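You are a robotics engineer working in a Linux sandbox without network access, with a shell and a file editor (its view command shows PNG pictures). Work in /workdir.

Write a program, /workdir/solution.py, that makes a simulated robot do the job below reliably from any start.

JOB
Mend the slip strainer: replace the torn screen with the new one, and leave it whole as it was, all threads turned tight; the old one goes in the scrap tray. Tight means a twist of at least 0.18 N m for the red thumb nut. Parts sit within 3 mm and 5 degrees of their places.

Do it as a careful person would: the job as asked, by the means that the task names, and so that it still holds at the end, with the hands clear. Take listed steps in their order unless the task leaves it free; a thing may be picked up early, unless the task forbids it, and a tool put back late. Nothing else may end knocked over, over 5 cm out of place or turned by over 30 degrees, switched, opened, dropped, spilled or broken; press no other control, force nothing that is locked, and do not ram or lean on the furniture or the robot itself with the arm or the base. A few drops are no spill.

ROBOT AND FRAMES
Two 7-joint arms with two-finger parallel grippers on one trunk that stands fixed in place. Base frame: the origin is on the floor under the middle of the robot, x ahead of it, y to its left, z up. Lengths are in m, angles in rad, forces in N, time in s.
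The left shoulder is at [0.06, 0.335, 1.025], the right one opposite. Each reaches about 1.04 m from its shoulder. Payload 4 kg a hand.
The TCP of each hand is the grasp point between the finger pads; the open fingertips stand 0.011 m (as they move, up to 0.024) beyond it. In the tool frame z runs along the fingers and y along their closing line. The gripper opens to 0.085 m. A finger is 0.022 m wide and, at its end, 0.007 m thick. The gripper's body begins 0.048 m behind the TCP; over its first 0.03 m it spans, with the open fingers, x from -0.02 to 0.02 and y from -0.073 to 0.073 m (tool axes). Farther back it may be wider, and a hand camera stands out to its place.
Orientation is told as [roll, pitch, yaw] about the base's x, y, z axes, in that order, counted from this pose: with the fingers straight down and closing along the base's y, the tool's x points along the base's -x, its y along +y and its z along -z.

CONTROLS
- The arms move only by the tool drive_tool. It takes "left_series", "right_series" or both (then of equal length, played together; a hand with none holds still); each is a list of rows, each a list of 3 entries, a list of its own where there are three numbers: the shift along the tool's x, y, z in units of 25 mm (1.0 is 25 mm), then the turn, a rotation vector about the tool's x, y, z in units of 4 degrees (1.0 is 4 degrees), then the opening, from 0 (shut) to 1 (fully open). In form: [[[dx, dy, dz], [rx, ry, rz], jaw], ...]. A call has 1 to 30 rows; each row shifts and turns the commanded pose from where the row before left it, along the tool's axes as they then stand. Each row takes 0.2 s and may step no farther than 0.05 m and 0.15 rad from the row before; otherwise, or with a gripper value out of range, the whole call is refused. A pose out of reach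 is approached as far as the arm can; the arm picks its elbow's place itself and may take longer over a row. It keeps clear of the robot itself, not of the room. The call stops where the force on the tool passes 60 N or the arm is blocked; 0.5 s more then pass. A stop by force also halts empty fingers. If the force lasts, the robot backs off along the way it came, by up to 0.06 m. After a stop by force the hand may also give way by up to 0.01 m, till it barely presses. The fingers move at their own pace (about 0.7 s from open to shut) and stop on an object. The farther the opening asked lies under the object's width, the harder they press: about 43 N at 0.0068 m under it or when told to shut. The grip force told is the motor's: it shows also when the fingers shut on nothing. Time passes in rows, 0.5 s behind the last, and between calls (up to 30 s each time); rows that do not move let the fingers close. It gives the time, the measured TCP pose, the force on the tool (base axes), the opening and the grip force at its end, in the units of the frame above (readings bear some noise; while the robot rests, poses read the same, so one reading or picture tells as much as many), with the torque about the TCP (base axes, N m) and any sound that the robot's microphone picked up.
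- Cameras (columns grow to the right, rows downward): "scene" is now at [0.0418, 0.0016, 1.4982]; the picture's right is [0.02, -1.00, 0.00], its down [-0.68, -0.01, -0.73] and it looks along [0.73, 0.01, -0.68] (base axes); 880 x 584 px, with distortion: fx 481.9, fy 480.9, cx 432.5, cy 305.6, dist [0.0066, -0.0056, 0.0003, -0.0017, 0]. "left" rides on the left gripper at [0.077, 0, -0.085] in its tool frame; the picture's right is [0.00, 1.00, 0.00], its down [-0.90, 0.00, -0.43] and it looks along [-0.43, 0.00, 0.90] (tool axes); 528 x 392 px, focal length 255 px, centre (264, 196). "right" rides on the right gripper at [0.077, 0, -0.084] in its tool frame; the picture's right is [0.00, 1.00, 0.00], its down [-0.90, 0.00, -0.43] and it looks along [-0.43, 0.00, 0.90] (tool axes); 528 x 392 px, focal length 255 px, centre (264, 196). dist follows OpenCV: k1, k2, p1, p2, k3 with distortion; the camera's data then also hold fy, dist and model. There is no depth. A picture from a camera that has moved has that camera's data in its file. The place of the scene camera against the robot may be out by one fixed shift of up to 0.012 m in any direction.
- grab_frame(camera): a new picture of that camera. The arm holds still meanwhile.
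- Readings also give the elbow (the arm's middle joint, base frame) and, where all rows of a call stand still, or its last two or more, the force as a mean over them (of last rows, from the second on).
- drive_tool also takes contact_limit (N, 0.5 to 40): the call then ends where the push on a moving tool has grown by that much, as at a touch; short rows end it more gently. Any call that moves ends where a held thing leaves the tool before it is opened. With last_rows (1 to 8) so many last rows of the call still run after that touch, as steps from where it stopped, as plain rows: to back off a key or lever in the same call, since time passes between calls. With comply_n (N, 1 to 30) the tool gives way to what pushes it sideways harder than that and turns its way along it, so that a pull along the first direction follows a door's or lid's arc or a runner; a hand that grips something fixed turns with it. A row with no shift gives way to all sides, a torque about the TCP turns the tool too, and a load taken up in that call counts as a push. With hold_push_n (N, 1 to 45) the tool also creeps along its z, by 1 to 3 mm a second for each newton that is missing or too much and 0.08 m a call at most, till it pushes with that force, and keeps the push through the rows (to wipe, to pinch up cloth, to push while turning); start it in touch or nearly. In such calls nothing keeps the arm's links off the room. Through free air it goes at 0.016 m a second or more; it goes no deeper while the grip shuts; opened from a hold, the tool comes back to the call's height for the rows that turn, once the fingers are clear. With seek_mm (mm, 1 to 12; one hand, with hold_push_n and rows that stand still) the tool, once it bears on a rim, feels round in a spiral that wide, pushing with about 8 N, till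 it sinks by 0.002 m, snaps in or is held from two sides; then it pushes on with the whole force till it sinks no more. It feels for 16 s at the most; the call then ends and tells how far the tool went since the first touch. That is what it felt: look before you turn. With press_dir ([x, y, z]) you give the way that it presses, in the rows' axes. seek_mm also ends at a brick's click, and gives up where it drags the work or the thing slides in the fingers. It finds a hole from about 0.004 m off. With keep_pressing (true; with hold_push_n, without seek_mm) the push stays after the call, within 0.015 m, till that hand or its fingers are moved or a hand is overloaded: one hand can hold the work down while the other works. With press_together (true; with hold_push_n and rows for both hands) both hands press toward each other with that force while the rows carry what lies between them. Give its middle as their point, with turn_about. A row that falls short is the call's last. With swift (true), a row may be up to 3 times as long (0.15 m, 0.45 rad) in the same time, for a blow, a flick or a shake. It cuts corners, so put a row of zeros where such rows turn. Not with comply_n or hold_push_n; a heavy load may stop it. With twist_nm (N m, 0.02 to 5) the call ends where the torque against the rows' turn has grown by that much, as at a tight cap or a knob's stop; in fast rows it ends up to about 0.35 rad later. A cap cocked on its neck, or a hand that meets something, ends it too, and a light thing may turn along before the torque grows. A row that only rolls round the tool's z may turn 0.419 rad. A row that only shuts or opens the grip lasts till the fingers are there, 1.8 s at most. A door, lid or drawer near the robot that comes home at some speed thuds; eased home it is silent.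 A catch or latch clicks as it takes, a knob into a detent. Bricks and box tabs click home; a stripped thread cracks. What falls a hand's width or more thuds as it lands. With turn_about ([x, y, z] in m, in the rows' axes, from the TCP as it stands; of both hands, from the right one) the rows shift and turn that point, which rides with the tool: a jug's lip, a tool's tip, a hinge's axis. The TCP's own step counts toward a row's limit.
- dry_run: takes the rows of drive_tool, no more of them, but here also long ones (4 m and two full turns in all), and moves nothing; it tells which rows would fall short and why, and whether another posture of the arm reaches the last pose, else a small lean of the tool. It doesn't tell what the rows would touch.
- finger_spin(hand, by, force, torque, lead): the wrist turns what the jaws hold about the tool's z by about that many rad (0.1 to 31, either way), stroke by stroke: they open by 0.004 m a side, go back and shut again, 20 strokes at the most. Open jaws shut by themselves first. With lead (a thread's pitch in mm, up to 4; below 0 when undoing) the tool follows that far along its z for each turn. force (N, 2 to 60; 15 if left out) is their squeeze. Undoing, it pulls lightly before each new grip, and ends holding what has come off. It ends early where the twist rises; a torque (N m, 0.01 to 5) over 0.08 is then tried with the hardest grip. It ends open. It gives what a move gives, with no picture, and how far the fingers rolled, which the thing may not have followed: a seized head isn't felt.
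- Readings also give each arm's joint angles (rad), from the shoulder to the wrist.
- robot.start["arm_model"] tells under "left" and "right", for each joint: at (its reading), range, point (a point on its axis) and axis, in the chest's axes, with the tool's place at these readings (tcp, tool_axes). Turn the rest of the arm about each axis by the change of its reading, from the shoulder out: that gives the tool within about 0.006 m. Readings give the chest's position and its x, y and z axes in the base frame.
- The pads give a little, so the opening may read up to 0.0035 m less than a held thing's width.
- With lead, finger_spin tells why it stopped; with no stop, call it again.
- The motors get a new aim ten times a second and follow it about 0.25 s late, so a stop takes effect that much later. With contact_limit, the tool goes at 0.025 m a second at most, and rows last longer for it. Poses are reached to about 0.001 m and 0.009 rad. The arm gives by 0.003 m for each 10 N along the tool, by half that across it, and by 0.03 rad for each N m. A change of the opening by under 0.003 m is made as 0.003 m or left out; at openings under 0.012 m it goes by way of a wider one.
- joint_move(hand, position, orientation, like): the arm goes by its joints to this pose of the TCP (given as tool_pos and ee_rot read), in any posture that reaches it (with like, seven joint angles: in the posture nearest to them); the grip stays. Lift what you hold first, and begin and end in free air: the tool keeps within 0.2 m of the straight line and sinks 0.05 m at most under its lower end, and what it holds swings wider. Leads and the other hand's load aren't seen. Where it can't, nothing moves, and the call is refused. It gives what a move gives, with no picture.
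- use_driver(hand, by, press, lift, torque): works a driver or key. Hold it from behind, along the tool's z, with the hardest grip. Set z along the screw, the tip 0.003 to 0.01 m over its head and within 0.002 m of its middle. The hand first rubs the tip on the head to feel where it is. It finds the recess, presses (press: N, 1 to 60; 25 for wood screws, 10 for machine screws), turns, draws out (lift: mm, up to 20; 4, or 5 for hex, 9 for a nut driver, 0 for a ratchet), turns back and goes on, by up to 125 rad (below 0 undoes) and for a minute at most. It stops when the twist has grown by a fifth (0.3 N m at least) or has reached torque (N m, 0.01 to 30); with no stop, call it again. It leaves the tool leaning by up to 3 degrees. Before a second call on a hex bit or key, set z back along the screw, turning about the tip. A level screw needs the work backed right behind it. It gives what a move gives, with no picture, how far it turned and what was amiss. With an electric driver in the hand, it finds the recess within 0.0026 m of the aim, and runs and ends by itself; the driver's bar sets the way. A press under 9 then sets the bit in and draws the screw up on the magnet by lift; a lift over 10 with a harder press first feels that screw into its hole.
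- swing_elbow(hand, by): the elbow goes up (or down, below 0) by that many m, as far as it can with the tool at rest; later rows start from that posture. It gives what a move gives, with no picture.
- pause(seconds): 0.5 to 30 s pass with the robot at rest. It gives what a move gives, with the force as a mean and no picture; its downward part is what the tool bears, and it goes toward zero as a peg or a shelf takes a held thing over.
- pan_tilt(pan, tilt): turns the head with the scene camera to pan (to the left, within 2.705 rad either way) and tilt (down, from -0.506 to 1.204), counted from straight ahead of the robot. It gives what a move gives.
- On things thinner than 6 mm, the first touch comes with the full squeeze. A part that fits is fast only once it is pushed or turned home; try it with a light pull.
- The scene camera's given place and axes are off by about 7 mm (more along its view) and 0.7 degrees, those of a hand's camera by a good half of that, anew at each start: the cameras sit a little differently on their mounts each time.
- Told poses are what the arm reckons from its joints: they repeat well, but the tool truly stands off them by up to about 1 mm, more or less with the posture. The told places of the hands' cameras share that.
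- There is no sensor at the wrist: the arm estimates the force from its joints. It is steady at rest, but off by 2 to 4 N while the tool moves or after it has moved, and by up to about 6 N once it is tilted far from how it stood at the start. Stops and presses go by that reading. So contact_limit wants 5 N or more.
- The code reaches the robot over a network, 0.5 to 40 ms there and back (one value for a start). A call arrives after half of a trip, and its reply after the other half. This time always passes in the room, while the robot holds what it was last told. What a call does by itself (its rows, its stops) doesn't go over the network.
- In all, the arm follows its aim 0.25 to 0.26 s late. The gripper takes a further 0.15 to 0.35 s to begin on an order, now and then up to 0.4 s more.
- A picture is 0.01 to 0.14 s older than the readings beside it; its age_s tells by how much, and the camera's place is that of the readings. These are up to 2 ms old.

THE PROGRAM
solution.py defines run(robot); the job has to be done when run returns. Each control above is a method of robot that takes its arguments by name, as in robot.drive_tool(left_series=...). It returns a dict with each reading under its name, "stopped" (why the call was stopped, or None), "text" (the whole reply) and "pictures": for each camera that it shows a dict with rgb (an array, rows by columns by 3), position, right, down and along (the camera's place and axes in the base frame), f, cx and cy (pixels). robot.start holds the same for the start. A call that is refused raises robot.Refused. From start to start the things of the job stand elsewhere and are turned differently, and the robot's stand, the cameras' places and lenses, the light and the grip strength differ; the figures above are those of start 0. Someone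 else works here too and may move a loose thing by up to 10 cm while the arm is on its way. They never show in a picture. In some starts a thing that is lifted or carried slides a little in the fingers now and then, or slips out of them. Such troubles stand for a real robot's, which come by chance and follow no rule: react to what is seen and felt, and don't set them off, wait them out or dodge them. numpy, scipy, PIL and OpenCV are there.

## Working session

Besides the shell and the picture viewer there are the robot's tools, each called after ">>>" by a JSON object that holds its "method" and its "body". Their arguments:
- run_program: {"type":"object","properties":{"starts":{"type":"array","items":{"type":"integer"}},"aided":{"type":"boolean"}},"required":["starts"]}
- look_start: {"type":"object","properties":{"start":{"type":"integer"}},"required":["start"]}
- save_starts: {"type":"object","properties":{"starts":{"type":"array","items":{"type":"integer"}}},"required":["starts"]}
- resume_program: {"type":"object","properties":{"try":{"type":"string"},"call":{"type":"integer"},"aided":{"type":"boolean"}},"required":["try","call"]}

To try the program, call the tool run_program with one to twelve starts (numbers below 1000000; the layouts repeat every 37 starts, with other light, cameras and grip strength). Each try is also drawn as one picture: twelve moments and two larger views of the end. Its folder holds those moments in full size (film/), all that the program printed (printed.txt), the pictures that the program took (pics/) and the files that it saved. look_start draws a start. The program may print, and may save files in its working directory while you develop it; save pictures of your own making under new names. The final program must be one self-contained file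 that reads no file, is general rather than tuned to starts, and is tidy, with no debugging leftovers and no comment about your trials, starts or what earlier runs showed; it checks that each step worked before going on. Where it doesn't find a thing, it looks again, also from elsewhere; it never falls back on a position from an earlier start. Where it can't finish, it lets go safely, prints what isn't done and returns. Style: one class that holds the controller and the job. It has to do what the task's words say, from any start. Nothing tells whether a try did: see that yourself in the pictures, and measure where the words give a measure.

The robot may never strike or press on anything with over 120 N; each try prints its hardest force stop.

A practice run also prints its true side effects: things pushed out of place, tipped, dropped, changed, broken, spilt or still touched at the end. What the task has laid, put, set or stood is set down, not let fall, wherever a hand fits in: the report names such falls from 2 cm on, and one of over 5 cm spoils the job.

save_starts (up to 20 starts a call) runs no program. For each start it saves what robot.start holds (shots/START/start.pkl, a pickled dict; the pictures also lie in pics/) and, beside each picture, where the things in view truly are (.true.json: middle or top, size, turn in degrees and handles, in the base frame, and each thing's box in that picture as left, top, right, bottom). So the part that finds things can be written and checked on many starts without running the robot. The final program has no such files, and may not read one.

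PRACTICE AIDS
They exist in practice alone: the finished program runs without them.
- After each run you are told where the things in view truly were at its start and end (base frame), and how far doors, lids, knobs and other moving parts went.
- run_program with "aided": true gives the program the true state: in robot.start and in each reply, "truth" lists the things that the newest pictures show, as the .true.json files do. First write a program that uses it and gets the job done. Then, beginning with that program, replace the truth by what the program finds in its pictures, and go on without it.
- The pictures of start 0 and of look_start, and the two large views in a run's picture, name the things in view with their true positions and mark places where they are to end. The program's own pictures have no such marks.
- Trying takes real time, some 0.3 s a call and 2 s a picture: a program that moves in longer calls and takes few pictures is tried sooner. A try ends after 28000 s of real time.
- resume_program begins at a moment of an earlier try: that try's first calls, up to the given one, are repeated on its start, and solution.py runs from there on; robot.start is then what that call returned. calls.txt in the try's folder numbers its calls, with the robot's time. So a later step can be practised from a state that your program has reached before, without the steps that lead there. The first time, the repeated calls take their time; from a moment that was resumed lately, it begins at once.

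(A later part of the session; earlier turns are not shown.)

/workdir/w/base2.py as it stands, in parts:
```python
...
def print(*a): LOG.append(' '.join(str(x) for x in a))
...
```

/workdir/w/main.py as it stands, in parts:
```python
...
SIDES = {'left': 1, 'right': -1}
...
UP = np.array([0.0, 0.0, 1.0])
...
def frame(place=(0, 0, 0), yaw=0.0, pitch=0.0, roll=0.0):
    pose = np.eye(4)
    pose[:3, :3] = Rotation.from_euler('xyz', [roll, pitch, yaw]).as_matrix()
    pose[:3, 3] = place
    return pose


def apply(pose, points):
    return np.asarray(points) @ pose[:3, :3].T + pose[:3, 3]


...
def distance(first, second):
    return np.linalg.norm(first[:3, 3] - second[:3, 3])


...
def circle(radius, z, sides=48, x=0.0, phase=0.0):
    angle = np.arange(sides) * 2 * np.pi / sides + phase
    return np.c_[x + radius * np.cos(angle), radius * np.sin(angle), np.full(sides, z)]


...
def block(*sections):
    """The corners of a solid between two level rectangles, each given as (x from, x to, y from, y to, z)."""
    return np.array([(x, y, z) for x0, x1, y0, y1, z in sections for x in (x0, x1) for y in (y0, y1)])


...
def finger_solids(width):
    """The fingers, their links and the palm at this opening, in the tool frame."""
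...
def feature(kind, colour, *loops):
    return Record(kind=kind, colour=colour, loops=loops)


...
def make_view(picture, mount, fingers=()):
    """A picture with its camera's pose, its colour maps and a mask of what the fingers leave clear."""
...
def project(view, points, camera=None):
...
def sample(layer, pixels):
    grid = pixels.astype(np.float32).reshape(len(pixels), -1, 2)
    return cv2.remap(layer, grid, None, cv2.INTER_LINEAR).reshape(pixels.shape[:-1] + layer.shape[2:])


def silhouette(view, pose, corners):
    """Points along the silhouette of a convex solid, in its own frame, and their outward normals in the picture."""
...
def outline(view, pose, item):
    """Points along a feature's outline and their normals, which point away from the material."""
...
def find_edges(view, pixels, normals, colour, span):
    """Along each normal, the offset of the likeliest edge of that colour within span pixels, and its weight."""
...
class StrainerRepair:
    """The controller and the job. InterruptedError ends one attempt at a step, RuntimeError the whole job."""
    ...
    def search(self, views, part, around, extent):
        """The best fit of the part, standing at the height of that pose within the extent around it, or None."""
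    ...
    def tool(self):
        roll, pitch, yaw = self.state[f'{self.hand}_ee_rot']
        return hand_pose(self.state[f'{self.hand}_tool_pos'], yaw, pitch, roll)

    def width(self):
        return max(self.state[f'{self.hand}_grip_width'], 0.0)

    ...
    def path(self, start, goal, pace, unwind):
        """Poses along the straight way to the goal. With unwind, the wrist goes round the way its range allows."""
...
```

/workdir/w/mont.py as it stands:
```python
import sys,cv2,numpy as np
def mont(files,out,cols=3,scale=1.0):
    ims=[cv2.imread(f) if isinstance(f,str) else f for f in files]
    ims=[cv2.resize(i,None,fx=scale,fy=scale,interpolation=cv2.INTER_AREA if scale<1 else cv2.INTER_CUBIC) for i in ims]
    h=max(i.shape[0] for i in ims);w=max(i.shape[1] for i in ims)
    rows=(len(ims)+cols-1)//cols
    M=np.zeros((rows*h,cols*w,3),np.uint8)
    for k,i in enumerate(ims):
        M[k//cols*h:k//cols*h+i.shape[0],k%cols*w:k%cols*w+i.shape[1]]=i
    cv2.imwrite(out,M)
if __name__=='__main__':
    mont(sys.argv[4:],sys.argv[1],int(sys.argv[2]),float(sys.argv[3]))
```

View /workdir/runs/008_start0/film.png

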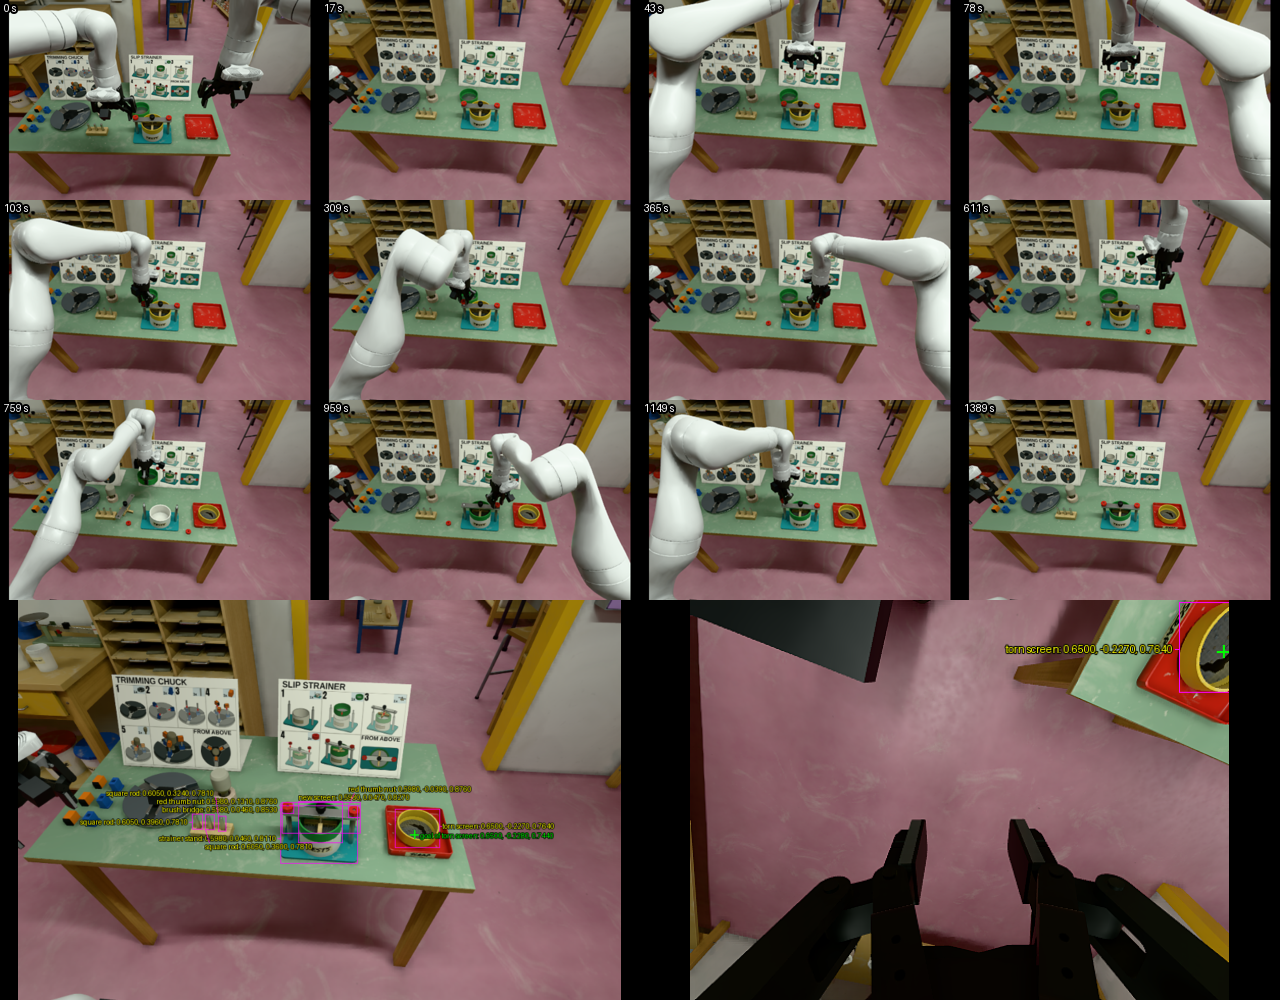

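```bash
cd /workdir; grep -v "^ *\. fit\|^ *#[0-9]* drive_ [lr][0-9]*  t\|track_stand\| look " runs/008_start0/log.txt | sed 's/stopped in row//; s/the force on the tool changed by as much as was asked/TOUCH/; s/the twist at the wrist rose to the torque asked for/TORQ/' | cut -c1-230 | sed -n '/transfer second thumb nut seat/,$p' | head -64
```

```text
  > transfer second thumb nut seat
    > pick second thumb nut seat
      = plan seat 1.6 right lean 0.00 (0.0s)
      > park
      > close_in second thumb nut
        = track second thumb nut True [0.5309 -0.1102 0.7480 y-60 l0.0] ERR [-0.1, -0.2, 0.0] yaw 0.0 tilt 0 (0.3s)
        = track second thumb nut True [0.5311 -0.1104 0.7480 y-60 l0.0] ERR [0.1, -0.4, 0.0] yaw 0.2 tilt 0 (0.4s)
        #249 drive_ r6 {'contact_limit': 8} t 855 [ 0.5304 -0.1102  0.7651] [ 0.   -0.    2.88] F [-1.  1.  4.] w 0.0448 j7 -0.85  
        = track second thumb nut True [0.5314 -0.1107 0.7480 y-57 l0.0] ERR [0.4, -0.7, 0.0] yaw 3.0 tilt 0 (0.5s)
      = close_in True (1.5s)
    > place second thumb nut seat
      = watch_load [0.5307 -0.1106 0.7651 y-60 l0.9] ERR [-0.3, -0.6, -0.9] yaw 0.1 tilt 1 hold [-0.0003  0.0002  0.0176] (0.2s)
      = choose_goal seat 0.3 [0.5984 -0.0394 0.8830 y-0 l0.0] (0.0s)
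      > set_down second thumb nut seat
        = watch_load [0.5986 -0.0406 0.9024 y-1 l1.3] ERR [-0.4, -0.6, -1.6] yaw -0.7 tilt 1 hold [-0.0013  0.0006  0.0177] (0.2s)
        #260 drive_ r2 {'contact_limit': 8} t 870 [ 0.5991 -0.0381  0.9128] [-0.02  0.02 -2.36] F [-2.  2.  2.] w 0.0277 j7 0.10  
        = watch_load [0.5988 -0.0399 0.8957 y-0 l0.7] ERR [-0.2, -0.9, -1.3] yaw -0.4 tilt 1 hold [-0.001   0.0007  0.0182] (0.2s)
        #266 drive_ r15 {'contact_limit': 6} t 877 [ 0.5989 -0.039   0.9002] [-0.02  0.01 -2.36] F [-3.  1.  6.] w 0.0277 j7 0.10  13 (right hand): TOUCH; the commanded pose now lies on the row's line, as far along as the tool got
        = watch_load [0.5988 -0.0391 0.8831 y0 l0.5] ERR [0.8, -0.1, 0.1] yaw 0.3 tilt 0 hold [-0.0004  0.0004  0.0171] (0.2s)
      = set_down True (0.7s)
      = track second thumb nut True [0.5988 -0.0392 0.8834 y0 l0.4] ERR [0.8, -0.2, 0.4] yaw 0.1 tilt 0 (0.0s)
    = has_arrived True (0.0s)
  > straddle second thumb nut
    #275 drive_ r7 {'contact_limit': 8} t 888 [ 0.5982 -0.0393  0.8992] [ 0.    0.   -2.33] F [-2.  1.  1.] w 0.0456 j7 0.11  
  = straddle None [0.5983 -0.0396 0.8823 y-91 l0.0] ERR [0.3, -0.6, -0.7] yaw -0.6 tilt 0 (1.9s)
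  #281 finger r {'by': 31, 'force': 25, 'torque': 0.4, 'lead': 1.25} t 959 [ 0.5981 -0.0392  0.8971] [0.01 0.01 0.63] F [0. 1. 1.] w 0.0417 j7 -2.77  fingers rolled: 15.882; strokes: 6
  > straddle second thumb nut
    #286 drive_ r1 {'contact_limit': 8} t 968 [ 0.5978 -0.0399  0.8974] [ 0.    0.   -2.34] F [-1.  1.  2.] w 0.0456 j7 0.20  
  = straddle None [0.5983 -0.0395 0.8793 y-99 l0.0] ERR [0.3, -0.5, -0.7] yaw 0.3 tilt 0 (0.2s)
  #289 finger r {'by': 31, 'force': 25, 'torque': 0.4, 'lead': 1.25} t 1036 [ 0.598  -0.0395  0.8946] [0.   0.   0.62] F [-1.  1.  1.] w 0.0437 j7 -2.75  fingers rolled: 15.882; strokes: 6
  > straddle second thumb nut
    #294 drive_ r1 {'contact_limit': 8} t 1045 [ 0.5977 -0.0395  0.8934] [ 0.01  0.   -2.34] F [-1.  0.  2.] w 0.0437 j7 0.21  
  = straddle None [0.5985 -0.0397 0.8759 y-62 l0.0] ERR [0.5, -0.7, -1.1] yaw -1.0 tilt 0 (0.2s)
  #297 finger r {'by': 31, 'force': 25, 'torque': 0.4, 'lead': 1.25} t 1089 [ 0.5981 -0.0393  0.8929] [-0.    0.   -2.92] F [0. 3. 3.] w 0.0445 j7 -0.30 TORQ fingers rolled: 6.667; strokes: 5
  > is_tight second thumb nut
    > straddle second thumb nut
    = straddle None [0.5984 -0.0394 0.8747 y-78 l0.0] ERR [0.4, -0.4, -1.3] yaw -0.3 tilt 0 (0.1s)
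    #304 finger r {'by': 31, 'force': 25, 'torque': 0.4, 'lead': 1.25} t 1108 [ 0.5979 -0.0391  0.893 ] [ 0.   -0.   -2.39] F [-2.  1.  2.] w 0.0437 j7 0.17 TORQ fingers rolled: 0.017; strokes: 2
  = is_tight True (0.1s)
> put_on first thumb nut
  > transfer first thumb nut seat
    > pick first thumb nut seat
      = plan seat 1.7 left lean 0.00 (0.0s)
      > park
      > close_in first thumb nut
        = track first thumb nut True [0.5591 0.2189 0.7480 y165 l0.0] ERR [-0.9, -1.1, 0.0] yaw -0.2 tilt 0 (0.2s)
        = track first thumb nut True [0.5594 0.2183 0.7480 y165 l0.0] ERR [-0.6, -1.7, 0.0] yaw 0.2 tilt 0 (0.3s)
        #313 drive_ l7 {'contact_limit': 8} t 1130 [0.56   0.2187 0.7658] [-0.   -0.    1.32] F [-3.  0. -1.] w 0.0440 j7 1.44  
        = track first thumb nut True [0.5592 0.2181 0.7480 y165 l0.0] ERR [-0.8, -1.9, 0.0] yaw 0.0 tilt 0 (0.4s)
      = close_in True (1.1s)
    > place first thumb nut seat
      = watch_load [0.5588 0.2183 0.7661 y165 l0.6] ERR [-0.2, -1.7, 0.1] yaw -0.3 tilt 1 hold [ 0.0001 -0.0004  0.0175] (0.2s)
      = choose_goal seat 0.3 [0.5998 0.1308 0.8830 y-136 l0.0] (0.0s)
      > set_down first thumb nut seat
        = watch_load [0.5991 0.1296 0.9038 y-136 l0.6] ERR [1.1, -1.4, -0.2] yaw -0.8 tilt 1 hold [ 0.0004 -0.0001  0.0172] (0.2s)
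        #323 drive_ l2 {'contact_limit': 8} t 1144 [0.5976 0.1309 0.9132] [-0.02 -0.    2.36] F [-1.  2.  2.] w 0.0277 j7 0.44  
        = watch_load [0.5975 0.1313 0.8957 y-135 l0.3] ERR [0.5, -0.7, -0.3] yaw -0.3 tilt 0 hold [-0.0001  0.      0.0173] (0.2s)
        #329 drive_ l15 {'contact_limit': 6} t 1152 [0.5984 0.1296 0.9007] [-0.02  0.    2.36] F [-0.  0.  2.] w 0.0277 j7 0.43  14 (left hand): TOUCH; the commanded pose now lies on the row's line, as far along as the tool got 
        = watch_load [0.5990 0.1299 0.8837 y-135 l0.7] ERR [1.0, -1.1, 0.7] yaw -0.2 tilt 0 hold [ 0.0002 -0.0002  0.017 ] (0.2s)
      = set_down True (0.5s)
      = track first thumb nut True [0.5987 0.1302 0.8835 y-135 l0.5] ERR [0.7, -0.8, 0.5] yaw -0.2 tilt 0 (0.0s)
    = has_arrived True (0.0s)
  > straddle first thumb nut
    #337 drive_ l7 {'contact_limit': 8} t 1160 [0.5979 0.131  0.9   ] [0.   0.01 2.48] F [-2. -1.  1.] w 0.0456 j7 0.34  
```

```bash
cd /workdir; grep -v "^ *#[0-9]* drive_ [lr][0-9]*  t" runs/008_start1/log.txt | sed 's/stopped in row//; s/the force on the tool changed by as much as was asked/TOUCH/' | cut -c1-200 | sed -n '/transfer brush bridge seat/,$p' | head -75 | tail -52
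```

```text
    > set_down brush bridge seat
      #224 look left (pic 59)
      . fit brush bridge n5 seen 0.33 agr 0.77 
      = watch_load [0.5996 0.1181 0.9526 y85 l2.4] ERR [0.5, 0.4, -0.4] yaw 0.4 tilt 1 hold [-0.0002  0.      0.0008] (0.3s)
      = track_stand True [0.5999 0.1174 0.7400 y85 l0.0] ERR [-0.1, 0.4, -0.0] yaw 0.1 tilt 0 (0.0s)
      #226 drive_ l11 {'contact_limit': 8} t 789 [0.6001 0.1169 0.9025] [-0.   -0.02  1.48] F [-3.  0. -1.] w 0.0275 j7 1.13  
      #228 look left (pic 60)
      . fit brush bridge n5 seen 0.28 agr 0.69 NONE
      = watch_load [0.6001 0.1172 0.9021 y85 l0.3] ERR [0.0, 0.2, -0.9] yaw 0.1 tilt 1 hold [-0.0002  0.      0.0008] (0.3s)
      = track_stand True [0.6002 0.1174 0.7400 y85 l0.0] ERR [0.2, 0.4, -0.0] yaw 0.1 tilt 0 (0.0s)
      #230 drive_ l29 {'contact_limit': 6} t 797 [0.6004 0.1173 0.8679] [ 0.   -0.01  1.48] F [ 0. -0. -0.] w 0.0275 j7 1.13  27 (left hand): TOUCH; the commanded pose now lies on the row's line, as f
      #231 look left (pic 61)
      . fit brush bridge n5 seen 0.26 agr 0.67 
      = watch_load [0.5984 0.0968 0.8699 y86 l2.1] ERR [-1.7, -19.6, 1.9] yaw 0.5 tilt 0 hold [ 0.0205  0.0002 -0.0021] (0.3s)
    = set_down True (1.1s)
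    #234 look left (pic 62)
    = track_stand True [0.6002 0.1175 0.7400 y85 l0.0] ERR [0.2, 0.5, -0.0] yaw -0.2 tilt 0 (0.0s)
    . fit brush bridge n1 seen 0.39 agr 0.71 
    = track brush bridge True [0.5989 0.0981 0.8698 y85 l2.0] ERR [-2.1, -18.4, 1.8] yaw -0.2 tilt 0 (0.0s)
  = has_arrived False (0.0s)
  > pick brush bridge seat
    = plan seat 0.9 left lean 0.00 (0.0s)
    > close_in brush bridge
      #237 look left (pic 63)
      . fit brush bridge n1 seen 0.46 agr 0.63 NONE
      = track brush bridge False [0.5989 0.0981 0.8698 y85 l2.0] ERR [-2.1, -18.4, 1.8] yaw -0.2 tilt 0 (0.0s)
      !! close_in InterruptedError the brush bridge is not where it was
    !! pick InterruptedError the brush bridge is not where it was
  > find brush bridge
    > look_at brush bridge
      #240 look left (pic 64)
      . fit brush bridge n1 seen 0.45 agr 0.63 NONE
      = track brush bridge False [0.5989 0.0981 0.8698 y85 l2.0] ERR [-2.1, -18.4, 1.8] yaw -0.2 tilt 0 (0.0s)
    > look_at brush bridge
      #242 look left (pic 65)
      . fit brush bridge n1 seen 0.22 agr 0.42 NONE
      . fit brush bridge n4 seen 0.31 agr 0.75 
      = track brush bridge True [0.4828 -0.0150 0.7960 y90 l0.0] ERR [-118.2, -132.0, -72.0] yaw 5.0 tilt 0 (1.7s)
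  > pick brush bridge seat
    = plan seat 17.8 left lean 0.00 (0.0s)
    > close_in brush bridge
      #245 look left (pic 66)
      . fit brush bridge n1 seen 0.02 agr 0.03 NONE
      . fit brush bridge n4 seen 0.29 agr 0.59 NONE
      = track brush bridge False [0.4828 -0.0150 0.7960 y90 l0.0] ERR [-118.2, -132.0, -72.0] yaw 5.0 tilt 0 (2.9s)
      !! close_in InterruptedError the brush bridge is not where it was
    !! pick InterruptedError the brush bridge is not where it was
  > find brush bridge
    > look_at brush bridge
      #249 look left (pic 67)
      . fit brush bridge n1 seen 0.03 agr 0.04 NONE
      . fit brush bridge n4 seen 0.32 agr 0.75 
```

```bash
cd /workdir; cat > w/rv.py <<'E'
import sys,pickle,cv2,numpy as np
sys.path.insert(0,'w')
import main as M
from main import *
from mont import mont
np.set_printoptions(suppress=True,precision=4,linewidth=200)
def load(d):
    L=pickle.load(open('runs/'+d+'/log.pkl','rb'))
    return L
def job(e):
    j=StrainerRepair(Record(start=e['state'])); j.hand=e['hand']; j.hold=e['hold']
    for p in j.parts:
        p.pose=e['poses'][p.name]
        if p.name==e['load']: j.load=p
    return j
def view(e,j=None):
    j=j or job(e); pic=dict(e['pic']); pic['rgb']=cv2.imdecode(pic['rgb'],1)
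    return make_view(pic,e['mount'],[apply(j.tool(),s) for s in finger_solids(j.width())] if e['cam'] in SIDES else ())
def tpose(e,part):
    name={'first thumb nut':'red thumb','second thumb nut':'red thumb','scrap tray':'mend scrap'}.get(part.name,part.name)
    off={'brush bridge':-0.015,'strainer stand':0.071,'scrap tray':0.004}.get(part.name,0)
    ts=[t for t in e['truth'] or [] if t['name'].startswith(name)]
    if not ts: return None
    t=min(ts,key=lambda t:np.linalg.norm(np.array(t.get('centre',t.get('top')))-part.pose[:3,3]))
    return frame(np.array(t.get('centre',t.get('top')))-off*UP,np.radians(t['yaw']))
def draw(v,items,s=2,base=None):
    im=cv2.resize(np.ascontiguousarray((v.image if base is None else base)[...,::-1]).astype(np.uint8),None,fx=s,fy=s,interpolation=cv2.INTER_CUBIC)
    for part,pose in items:
        if pose is None: continue
        for line in part.features:
            pts,nr=outline(v,pose,line)
            if not len(pts): continue
            px=project(v,apply(pose,pts)); off,w=find_edges(v,px,nr,line.colour,2); hit=w*(abs(off)<1.3); cl=sample(v.clear,px)
            for p,h,c in zip(px,hit,cl):
                cv2.circle(im,(int((p[0]+.5)*s),int((p[1]+.5)*s)),1,(0,255,255) if h>.5 else (255,0,255) if c>.5 else (255,0,0),-1)
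    return im
E
python3 - <<'E'
import sys; sys.path.insert(0,'/workdir/w')
from rv import *
L=load('008_start1'); ims=[]
for k in (60,61,62,63):
    e=L[k]; j=job(e); v=view(e,j); ims.append(draw(v,[(j.bridge,tpose(e,j.bridge))],1.3))
e=L[61]; v=view(e); 
for m in ('grey','table'): ims.append(cv2.resize(np.dstack([v.maps[m]*255]*3).astype(np.uint8),None,fx=1.3,fy=1.3))
mont(ims,'w/a.png',2)
E
```

```text
(no output)
```

View /workdir/w/a.png

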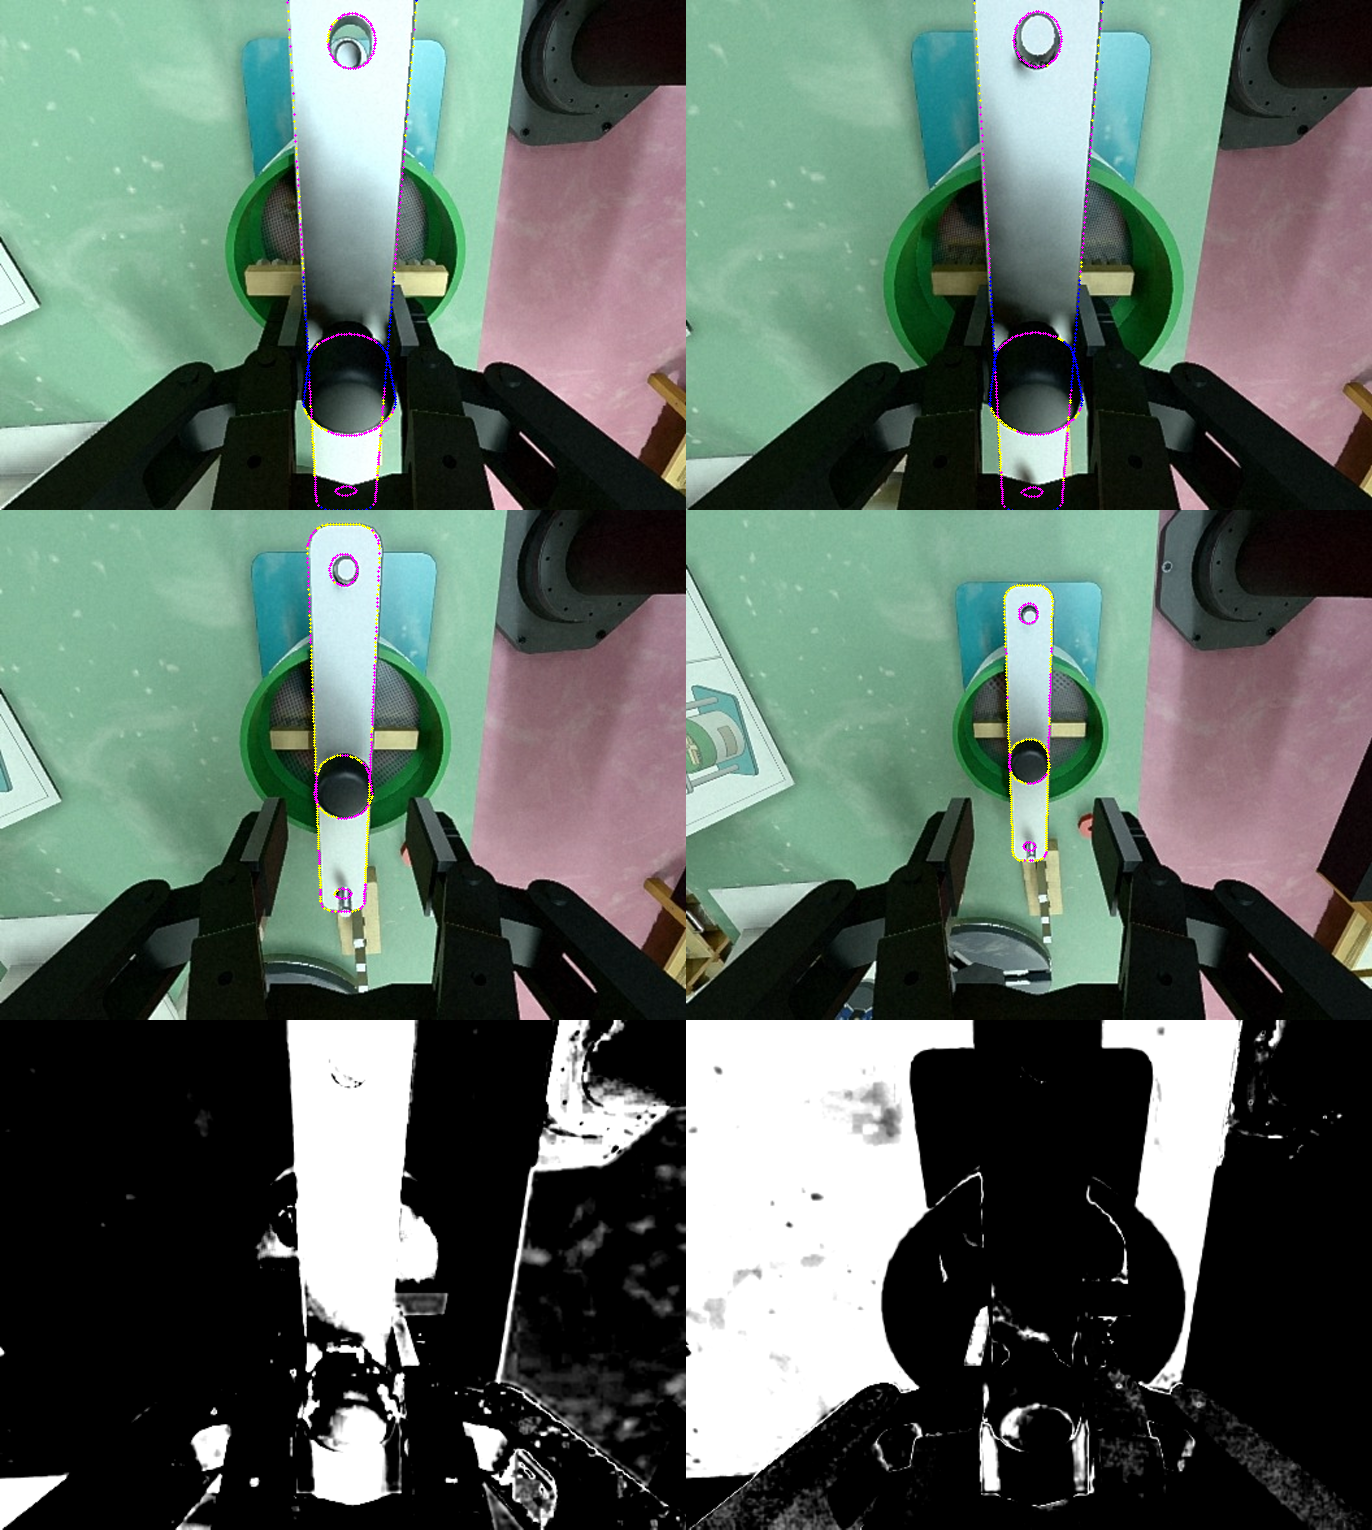

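```bash
cd /workdir; cat > w/sum.py <<'E'
import sys,re,glob,numpy as np,collections
pat=sys.argv[1]; lim=float(sys.argv[2]) if len(sys.argv)>2 else 3.5
st=collections.defaultdict(list)
for f in sorted(glob.glob('runs/%s/log.txt'%pat)):
    pic=None; fits=[]; out=[]; ctx=''
    for l in open(f):
        s=l.strip()
        m=re.search(r'\(pic (\d+)\)',s)
        if m: pic=m[1]; fits=[]
        if s.startswith(('> pick','> place','> straddle','> survey','> inspect')): ctx=s[2:]
        m=re.match(r'\. fit (.*) n(\d+) seen (\S+) agr (\S+)',s)
        if m: fits.append((m[1],float(m[3]),float(m[4])))
        if s.startswith('!!'): out.append('pic %s %s'%(pic,s[:110]))
        if 'heard' in s and 'heard: nothing' not in s: out.append('pic %s %s ... %s'%(pic,s[:30],s[s.index('heard'):][:60]))
        if 'seek' in s: out.append('pic %s %s SEEK'%(pic,ctx))
        m=re.match(r'= (track_stand|track|watch_load|straddle) (.*?)(ERR (\[.*?\]) yaw (\S+) tilt (\S+)|err \?| \(\d)',s)
        if m:
            e=np.array(eval(m[4])) if m[4] else np.zeros(3)
            key=(m[1],ctx.split()[1].replace('first','nut').replace('second','nut') if len(ctx.split())>1 and m[1]!='track_stand' else '')
            best=max(fits,key=lambda f:f[1]*f[2]**2) if fits and m[1]!='track_stand' else ('',1,1)
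            st[key].append((*e,best[1],best[2]))
            if np.linalg.norm(e)>lim or 'False' in m[2] or best[2]<0.72: out.append('pic %s %s: %s %s %s seen %.2f agr %.2f'%(pic,ctx,m[1],'False' if 'False' in m[2] else '',m[4],*best[1:]))
    print(f[5:-8]); 
    for o in out[:int(sys.argv[3]) if len(sys.argv)>3 else 12]: print('   ',o)
for k,v in sorted(st.items()):
    v=np.array(v); print(k,len(v),'med|e|',np.median(abs(v[:,:3]),0),'p95',np.round(np.percentile(abs(v[:,:3]),95,axis=0),1),'seen p5/50',np.round(np.percentile(v[:,3],[5,50]),2),'agr',np.round(np.percentile(v[:,4],[5,50]),2))
E
python3 w/sum.py '008_*'
```

```text
008_start0
    pic 32 place brush bridge table: watch_load  [0.1, -0.4, -1.0] seen 0.30 agr 0.71
008_start1
    pic 32 place brush bridge table: watch_load  [0.8, -0.5, 0.8] seen 0.27 agr 0.68
    pic 60 place brush bridge seat: watch_load  [0.0, 0.2, -0.9] seen 0.28 agr 0.69
    pic 61 place brush bridge seat: watch_load  [-1.7, -19.6, 1.9] seen 0.26 agr 0.67
    pic 62 place brush bridge seat: track  [-2.1, -18.4, 1.8] seen 0.39 agr 0.71
    pic 63 pick brush bridge seat: track False [-2.1, -18.4, 1.8] seen 0.46 agr 0.63
    pic 63 !! close_in InterruptedError the brush bridge is not where it was
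    pic 63 !! pick InterruptedError the brush bridge is not where it was
    pic 64 pick brush bridge seat: track False [-2.1, -18.4, 1.8] seen 0.45 agr 0.63
    pic 65 pick brush bridge seat: track  [-118.2, -132.0, -72.0] seen 0.31 agr 0.75
    pic 66 pick brush bridge seat: track False [-118.2, -132.0, -72.0] seen 0.29 agr 0.59
    pic 66 !! close_in InterruptedError the brush bridge is not where it was
    pic 66 !! pick InterruptedError the brush bridge is not where it was
008_start148
    pic 13 place first thumb nut table: watch_load  [2.4, -1.2, -3.6] seen 0.69 agr 0.99
    pic 74 place second thumb nut seat SEEK
008_start26
    pic 32 place brush bridge table: watch_load  [0.6, -0.3, -0.7] seen 0.26 agr 0.65
    pic 33 place brush bridge table: watch_load  [0.4, -0.0, -0.5] seen 0.25 agr 0.64
    pic 61 place brush bridge seat: watch_load  [0.2, 0.3, -0.4] seen 0.27 agr 0.67
    pic 62 place brush bridge seat: watch_load  [0.2, 0.4, -0.6] seen 0.30 agr 0.69
008_start3
008_start74
    pic 13 place first thumb nut table: watch_load  [2.1, 1.2, -3.1] seen 0.63 agr 0.99
    pic 24 place second thumb nut table: watch_load  [-1.2, 0.9, -3.2] seen 0.68 agr 0.99
    pic 66 place second thumb nut seat: watch_load  [-1.6, 0.9, -3.5] seen 0.66 agr 0.99
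('straddle', 'nut') 76 med|e| [0.3 0.3 1. ] p95 [0.9 0.7 2. ] seen p5/50 [0.74 0.85] agr [0.91 0.98]
('track', '') 5 med|e| [0.4 0.5 0. ] p95 [0.8 0.8 0. ] seen p5/50 [1. 1.] agr [1. 1.]
('track', 'brush') 66 med|e| [0.5 0.6 0.5] p95 [138.  222.6  72. ] seen p5/50 [0.29 0.66] agr [0.6  0.84]
('track', 'new') 24 med|e| [0.7 0.6 0. ] p95 [1.3 1.6 1. ] seen p5/50 [0.33 0.65] agr [0.88 0.95]
('track', 'nut') 63 med|e| [0.7 0.4 0. ] p95 [1.2 1.1 1.1] seen p5/50 [0.73 0.88] agr [0.99 0.99]
('track', 'torn') 36 med|e| [0.65 0.6  0.  ] p95 [1.  1.8 1.2] seen p5/50 [0.42 0.6 ] agr [0.93 0.98]
('track_stand', '') 214 med|e| [0.5 0.4 0. ] p95 [1.4 1.  0. ] seen p5/50 [1. 1.] agr [1. 1.]
('watch_load', 'brush') 55 med|e| [0.6 0.4 0.5] p95 [1.1 1.1 1.1] seen p5/50 [0.27 0.42] agr [0.67 0.88]
('watch_load', 'new') 26 med|e| [0.4 0.5 1.3] p95 [0.8 1.  1.9] seen p5/50 [0.4  0.46] agr [0.89 0.94]
('watch_load', 'nut') 107 med|e| [0.6 0.5 1.3] p95 [1.7 1.2 3. ] seen p5/50 [0.5  0.62] agr [0.95 0.99]
('watch_load', 'torn') 30 med|e| [0.5 0.4 0.7] p95 [1.2 1.1 1.5] seen p5/50 [0.37 0.47] agr [0.9  0.97]
```

```bash
cd /workdir; python3 - <<'E'
import sys; sys.path.insert(0,'/workdir/w')
from rv import *
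ims=[]
for d,ks in (('008_start26',(32,33,36,37,56,57)),('008_start0',(41,42,50))):
  L=load(d)
  for k in ks:
    e=L[k]; j=job(e); v=view(e,j); ims.append(np.ascontiguousarray(v.image[...,::-1]).astype(np.uint8))
mont(ims,'w/a.png',3)
E
```

```text
(no output)
```

View /workdir/w/a.png

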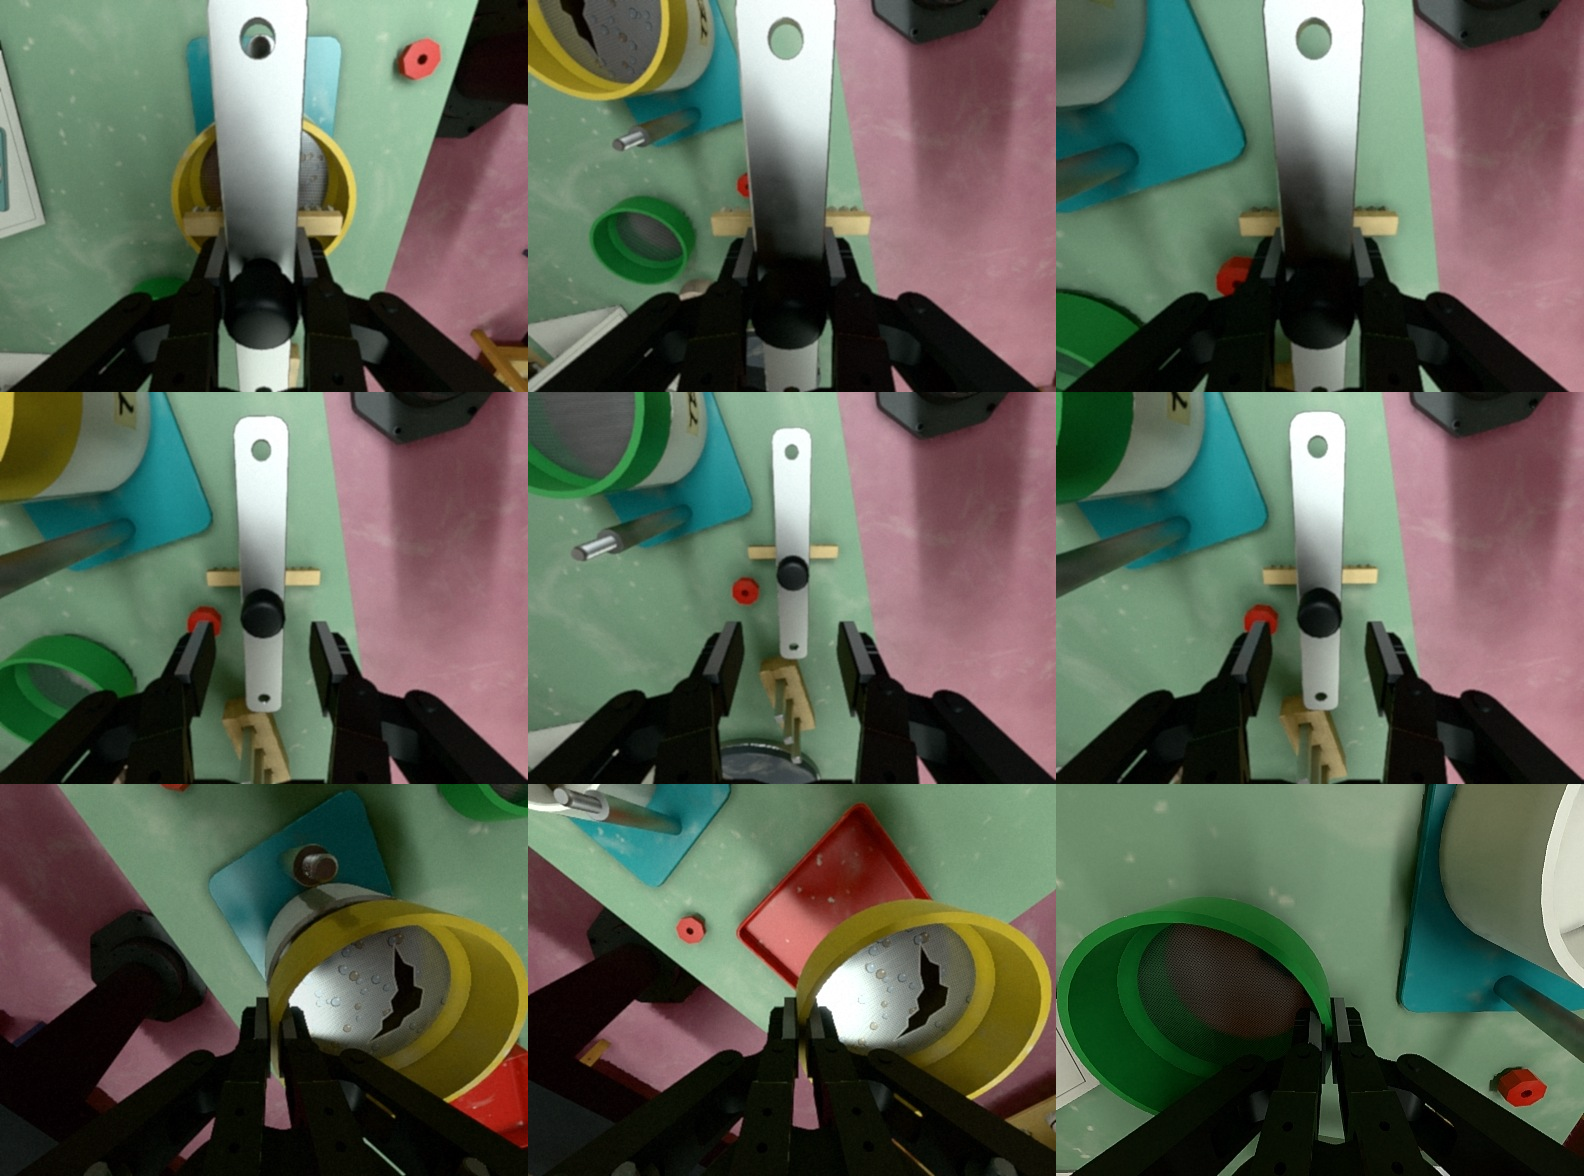

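```bash
cd /workdir; python3 - <<'E'
import sys; sys.path.insert(0,'/workdir/w')
from rv import *
from scipy.optimize import least_squares
V=[]
for d in ('008_start26','008_start0','008_start3','008_start148'):
  L=load(d)
  for k,e in enumerate(L):
    if e['cam']=='scene' or not e['after']: continue
    p=e['after']['brush bridge']; j=job(e)
    if distance(p,j.tool())<0.13 and p[2,3]<0.85 and (e['load']in(None,'brush bridge')) and np.linalg.norm((p-j.tool())[:2,3])<0.01:
        V.append((view(e,j),p))
print(len(V))
# colour
for v,p in V[::4]:
    pts=apply(p,[[0,y,-0.04] for y in(-.038,-.034,.034,.038)]); px=project(v,pts)
    rgb=sample(v.image,px); log=np.log(rgb+8); ch=np.c_[log[:,0]-log[:,1],log[:,2]-log[:,1]].mean(0)
    print(rgb.mean(0).round(),ch.round(2),'hue %.0f str %.2f'%(np.degrees(np.arctan2(ch[1],ch[0])),np.hypot(*ch)),'yellow',sample(v.maps['yellow'],px).round(2))
def box(q): return block((-q[0],q[0],-q[1],q[1],q[2]),(-q[0],q[0],-q[1],q[1],q[3]))
q=np.array([0.005,0.044,-0.038,-0.046])
for span in (8,5,3,3):
    Ms=[]
    for v,p in V:
        b=box(q); pts,nr=silhouette(v,p,b); keep=abs(pts[:,1])>0.03; pts,nr=pts[keep],nr[keep]
        px=project(v,apply(p,pts)); off,w=find_edges(v,px,nr,None,span)
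        rel=np.c_[pts[:,0]/q[0],pts[:,1]/q[1],(pts[:,2]-q[2])/(q[3]-q[2])]
        Ms.append((v,p,rel,nr,px+off[:,None]*nr,w))
    def res(x):
        return np.concatenate([((project(v,apply(p,np.c_[r[:,0]*x[0],r[:,1]*x[1],x[2]+r[:,2]*(x[3]-x[2])]))-e)*n).sum(1)*w for v,p,r,n,e,w in Ms])
    r=least_squares(res,q,loss='cauchy',f_scale=.7,x_scale=1e-3); q=r.x; print(q,np.median(abs(r.fun)))
ims=[]
for v,p in V[::4][:6]:
    im=draw(v,[(Record(features=[feature('solid',None,box(q))]),p)],3); c=project(v,apply(p,[[0,0,-.04]]))[0]*3
    ims.append(im[int(c[1])-100:int(c[1])+100,int(c[0])-300:int(c[0])+300])
mont(ims,'w/a.png',2)
E
```

```text
32
[178. 163. 113.] [ 0.09 -0.35] hue -76 str 0.37 yellow [0.12 0.14 0.47 0.36]
[192. 176. 122.] [ 0.08 -0.35] hue -76 str 0.36 yellow [0.18 0.14 0.34 0.34]
[132. 117.  72.] [ 0.12 -0.55] hue -77 str 0.56 yellow [0.14 0.18 1.   1.  ]
[174. 156. 107.] [ 0.11 -0.36] hue -73 str 0.38 yellow [0.1  0.08 0.48 0.33]
[134. 122.  84.] [ 0.09 -0.35] hue -76 str 0.36 yellow [0.13 0.13 0.24 0.21]
[159. 147. 104.] [ 0.08 -0.33] hue -77 str 0.34 yellow [0.05 0.09 0.19 0.23]
[141. 125.  84.] [ 0.12 -0.42] hue -74 str 0.44 yellow [0.08 0.12 0.96 0.84]
[176. 156. 110.] [ 0.12 -0.33] hue -70 str 0.35 yellow [0.09 0.09 0.32 0.3 ]
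[ 0.0053  0.0436 -0.0388 -0.047 ] 0.5718824312308223
[ 0.0055  0.0437 -0.0391 -0.0473] 0.46850554261335137
[ 0.0056  0.0437 -0.0392 -0.0473] 0.42626258358743885
[ 0.0056  0.0437 -0.0392 -0.0473] 0.4358791968462588
```

View /workdir/w/a.png

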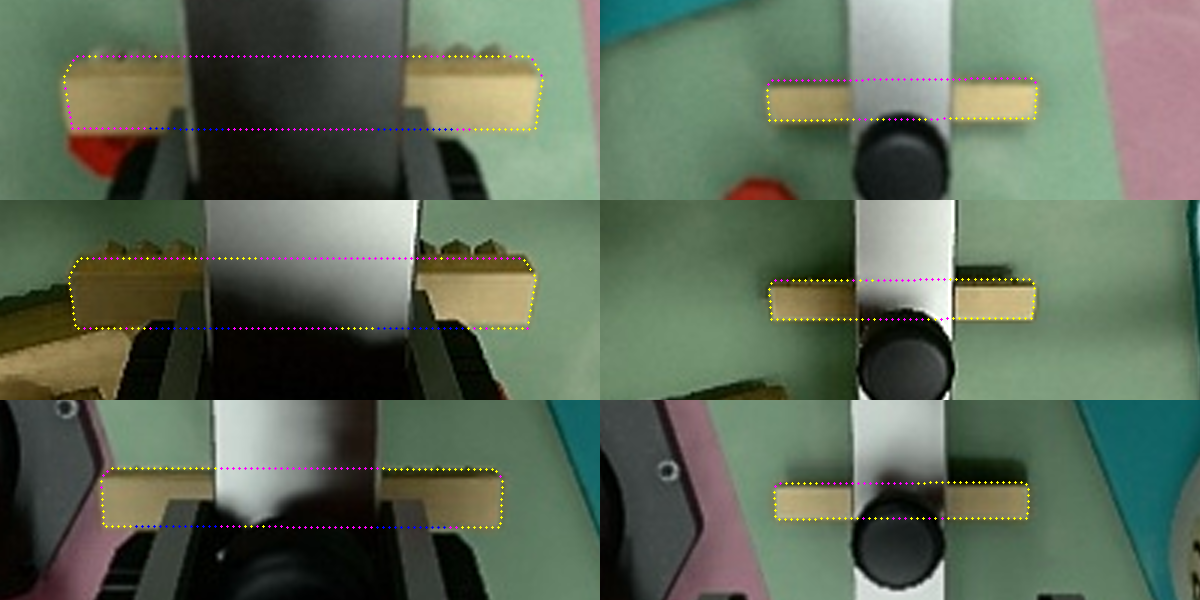

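```bash
cd /workdir; grep -n "close_in False\|set_down False\|has_arrived False\|left the tool" runs/008_*/log.txt | cut -c1-150 | head -20; for s in 0 3 26 74 148; do echo $s; grep "transfer\|= track \|= watch_load" runs/008_start$s/log.txt | awk '/transfer/{if(n)print n,":",o; n=$0; o=""} /hold/{split($0,a,"hold"); o=o" "a[2]} END{print n,o}' | sed 's/([0-9.]*s)//g; s/  */ /g; s/0\.0\([0-9][0-9]\)[0-9]*/\1/g; s/> transfer//' | cut -c1-170; done
```

```text
runs/008_start1/log.txt:461:  = has_arrived False (0.0s)
runs/008_start1/log.txt:584:    = close_in False (3.2s)
runs/008_start148/log.txt:502:      = close_in False (1.7s)
runs/008_start3/log.txt:498:      = close_in False (0.9s)
runs/008_start3/log.txt:513:      = close_in False (0.9s)
runs/008_start3/log.txt:644:      = close_in False (0.3s)
runs/008_start3/log.txt:664:      = close_in False (1.2s)
0
  first thumb nut table : [ 02 -00 17 ] [ 02 -00 16] [ 01 -00 16] [ 01 -00 17] [ 01 -00 16] 
  second thumb nut table : [-01 -00 20] [-00 00 19 ] [-00 0. 19] [-00 00 18] [01 00 17] 
 brush bridge table : [-00 -00 -00] [-00 -00 -01] [-00 -00 -01] [-00 -00 -01] [ 00 -00 -01] 
 torn screen tray : [00 54 19] [0. 55 22] [00 55 22] [00 54 22 ] [-00 55 21] 
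 new screen seat : [ 00 -55 21] [ 00 -55 20] [ 00 -55 20] [ 00 -55 20] 
 brush bridge seat : [ 0. -00 -00] [ 00 -00 00] [ 00 -00 -00] [-0. -00 00] 
  second thumb nut seat : [-00 00 17] [-01 00 17] [-01 00 18] [-00 00 17] 
  first thumb nut seat [ 00 -00 17] [ 00 -00 17] [-00 0. 17] [ 00 -00 17 ] 
3
  first thumb nut table : [-00 00 18] [-00 00 17] [-00 0. 18 ] [-00 00 18 ] [00 00 16] 
  second thumb nut table : [-01 -00 19] [-00 00 19 ] [-01 0. 19] [-01 -0. 19] [00 00 17] 
 brush bridge table : [-03 00 21] [-04 00 23] [-04 0. 23] [-04 00 23 ] [-04 00 23] 
 torn screen tray : [-00 55 20] [-00 55 20] [-00 55 20] [-00 55 19] [-00 55 19] 
 new screen seat : [-02 -55 21] [-02 -55 21] [-02 -55 21] [-02 -55 21] [-02 -55 21] 
 brush bridge seat : [-01 00 06] [-01 00 06] [-00 00 05] [-01 00 05] [-01 00 06] 
  second thumb nut seat : [-00 0. 17] [0. 00 15] [00 00 15] [00 00 15 ] [01 00 14] 
  first thumb nut seat [-00 0. 20] [-01 00 21] [-01 00 21] [-01 00 21] 
26
  first thumb nut table : [-01 00 18] [-00 -00 18] [-00 -00 18] [-00 -00 18 ] [ 01 -00 16] 
  second thumb nut table : [-00 00 18] [-00 -00 19] [-00 -00 18] [ 0. -00 18] [ 01 -00 17] 
 brush bridge table : [ 00 -00 -00] [ 00 -00 -00] [-00 -00 -00] [-00 -00 -00] [-00 -00 -00] 
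 torn screen tray : [ 00 -55 18] [ 00 -55 18] [-0. -55 18] [ 00 -55 18] [ 00 -55 18] 
 new screen seat : [ 00 -55 21] [ 00 -56 21] [ 00 -55 21] [ 00 -55 20] [ 00 -55 21] 
 brush bridge seat : [ 00 -00 -00] [-0. -00 -00] [-0. -00 -00] [-0. -00 -00] 
  second thumb nut seat : [-00 -00 18] [-01 -00 19] [-01 -00 19] [ 00 -00 16] 
  first thumb nut seat [-00 00 19] [-00 -00 18] [ 00 -00 17] [ 01 -00 17] 
74
  first thumb nut table : [-02 -0. 20] [ 01 -00 17] [ 00 -00 17] [ 00 -00 18] [ 00 -0. 18] 
  second thumb nut table : [-00 -00 18] [-01 -0. 19] [-00 00 19] [-01 0. 19] [-00 00 18 ] 
 brush bridge table : [ 00 -00 01] [ 00 -00 01 ] [-00 -00 01] [ 00 -00 01] [-00 -00 01] 
 torn screen tray : [-0. 55 20] [00 55 20] [00 54 20] [00 55 0.02 ] [00 54 0.02 ] 
 new screen seat : [ 00 -55 20] [-00 -54 20] [-00 -55 20] [-00 -55 21 ] 
 brush bridge seat : [-00 -00 02] [-00 -00 02] [ 00 -00 02] [ 00 -00 02] 
  second thumb nut seat : [-02 00 20] [-02 0. 0.02 ] [-02 -0. 20] [-01 00 19] [-01 00 19] [-00 00 17] 
  first thumb nut seat [-00 -00 18 ] [-00 00 18] [-01 00 18] [-00 00 17] 
148
  first thumb nut table : [-01 -00 20] [-0. -00 19] [-00 -00 19] [-00 -00 19] [ 00 -00 18] 
  second thumb nut table : [-00 00 18] [ 01 -00 17 ] [-00 -00 19] [-00 -00 18] [ 00 -00 17] 
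 brush bridge table : [ 00 -00 -00] [ 00 -00 -00] [ 00 -0. -00] [ 0. -00 -00] [ 00 -00 -00] 
 torn screen tray : [00 54 20] [00 54 20] [00 54 20] [00 54 20] [00 54 20] 
 new screen seat : [-00 -55 20] [ 00 -55 21] [ 00 -55 21] [-00 -55 21] 
 brush bridge seat : [ 00 -00 0. ] [ 00 -00 -00] [ 00 -00 -00] [ 0. -00 0. ] 
  second thumb nut seat : [-00 -00 17] [-00 -00 17] [-00 -00 17] [-00 -00 18] [-00 -00 17] [ 00 -00 17] [ 00 -00 16] 
  first thumb nut seat [-02 -00 19] [-01 00 19] [-00 -00 17] [-01 -00 18] [-00 -00 17] 
```

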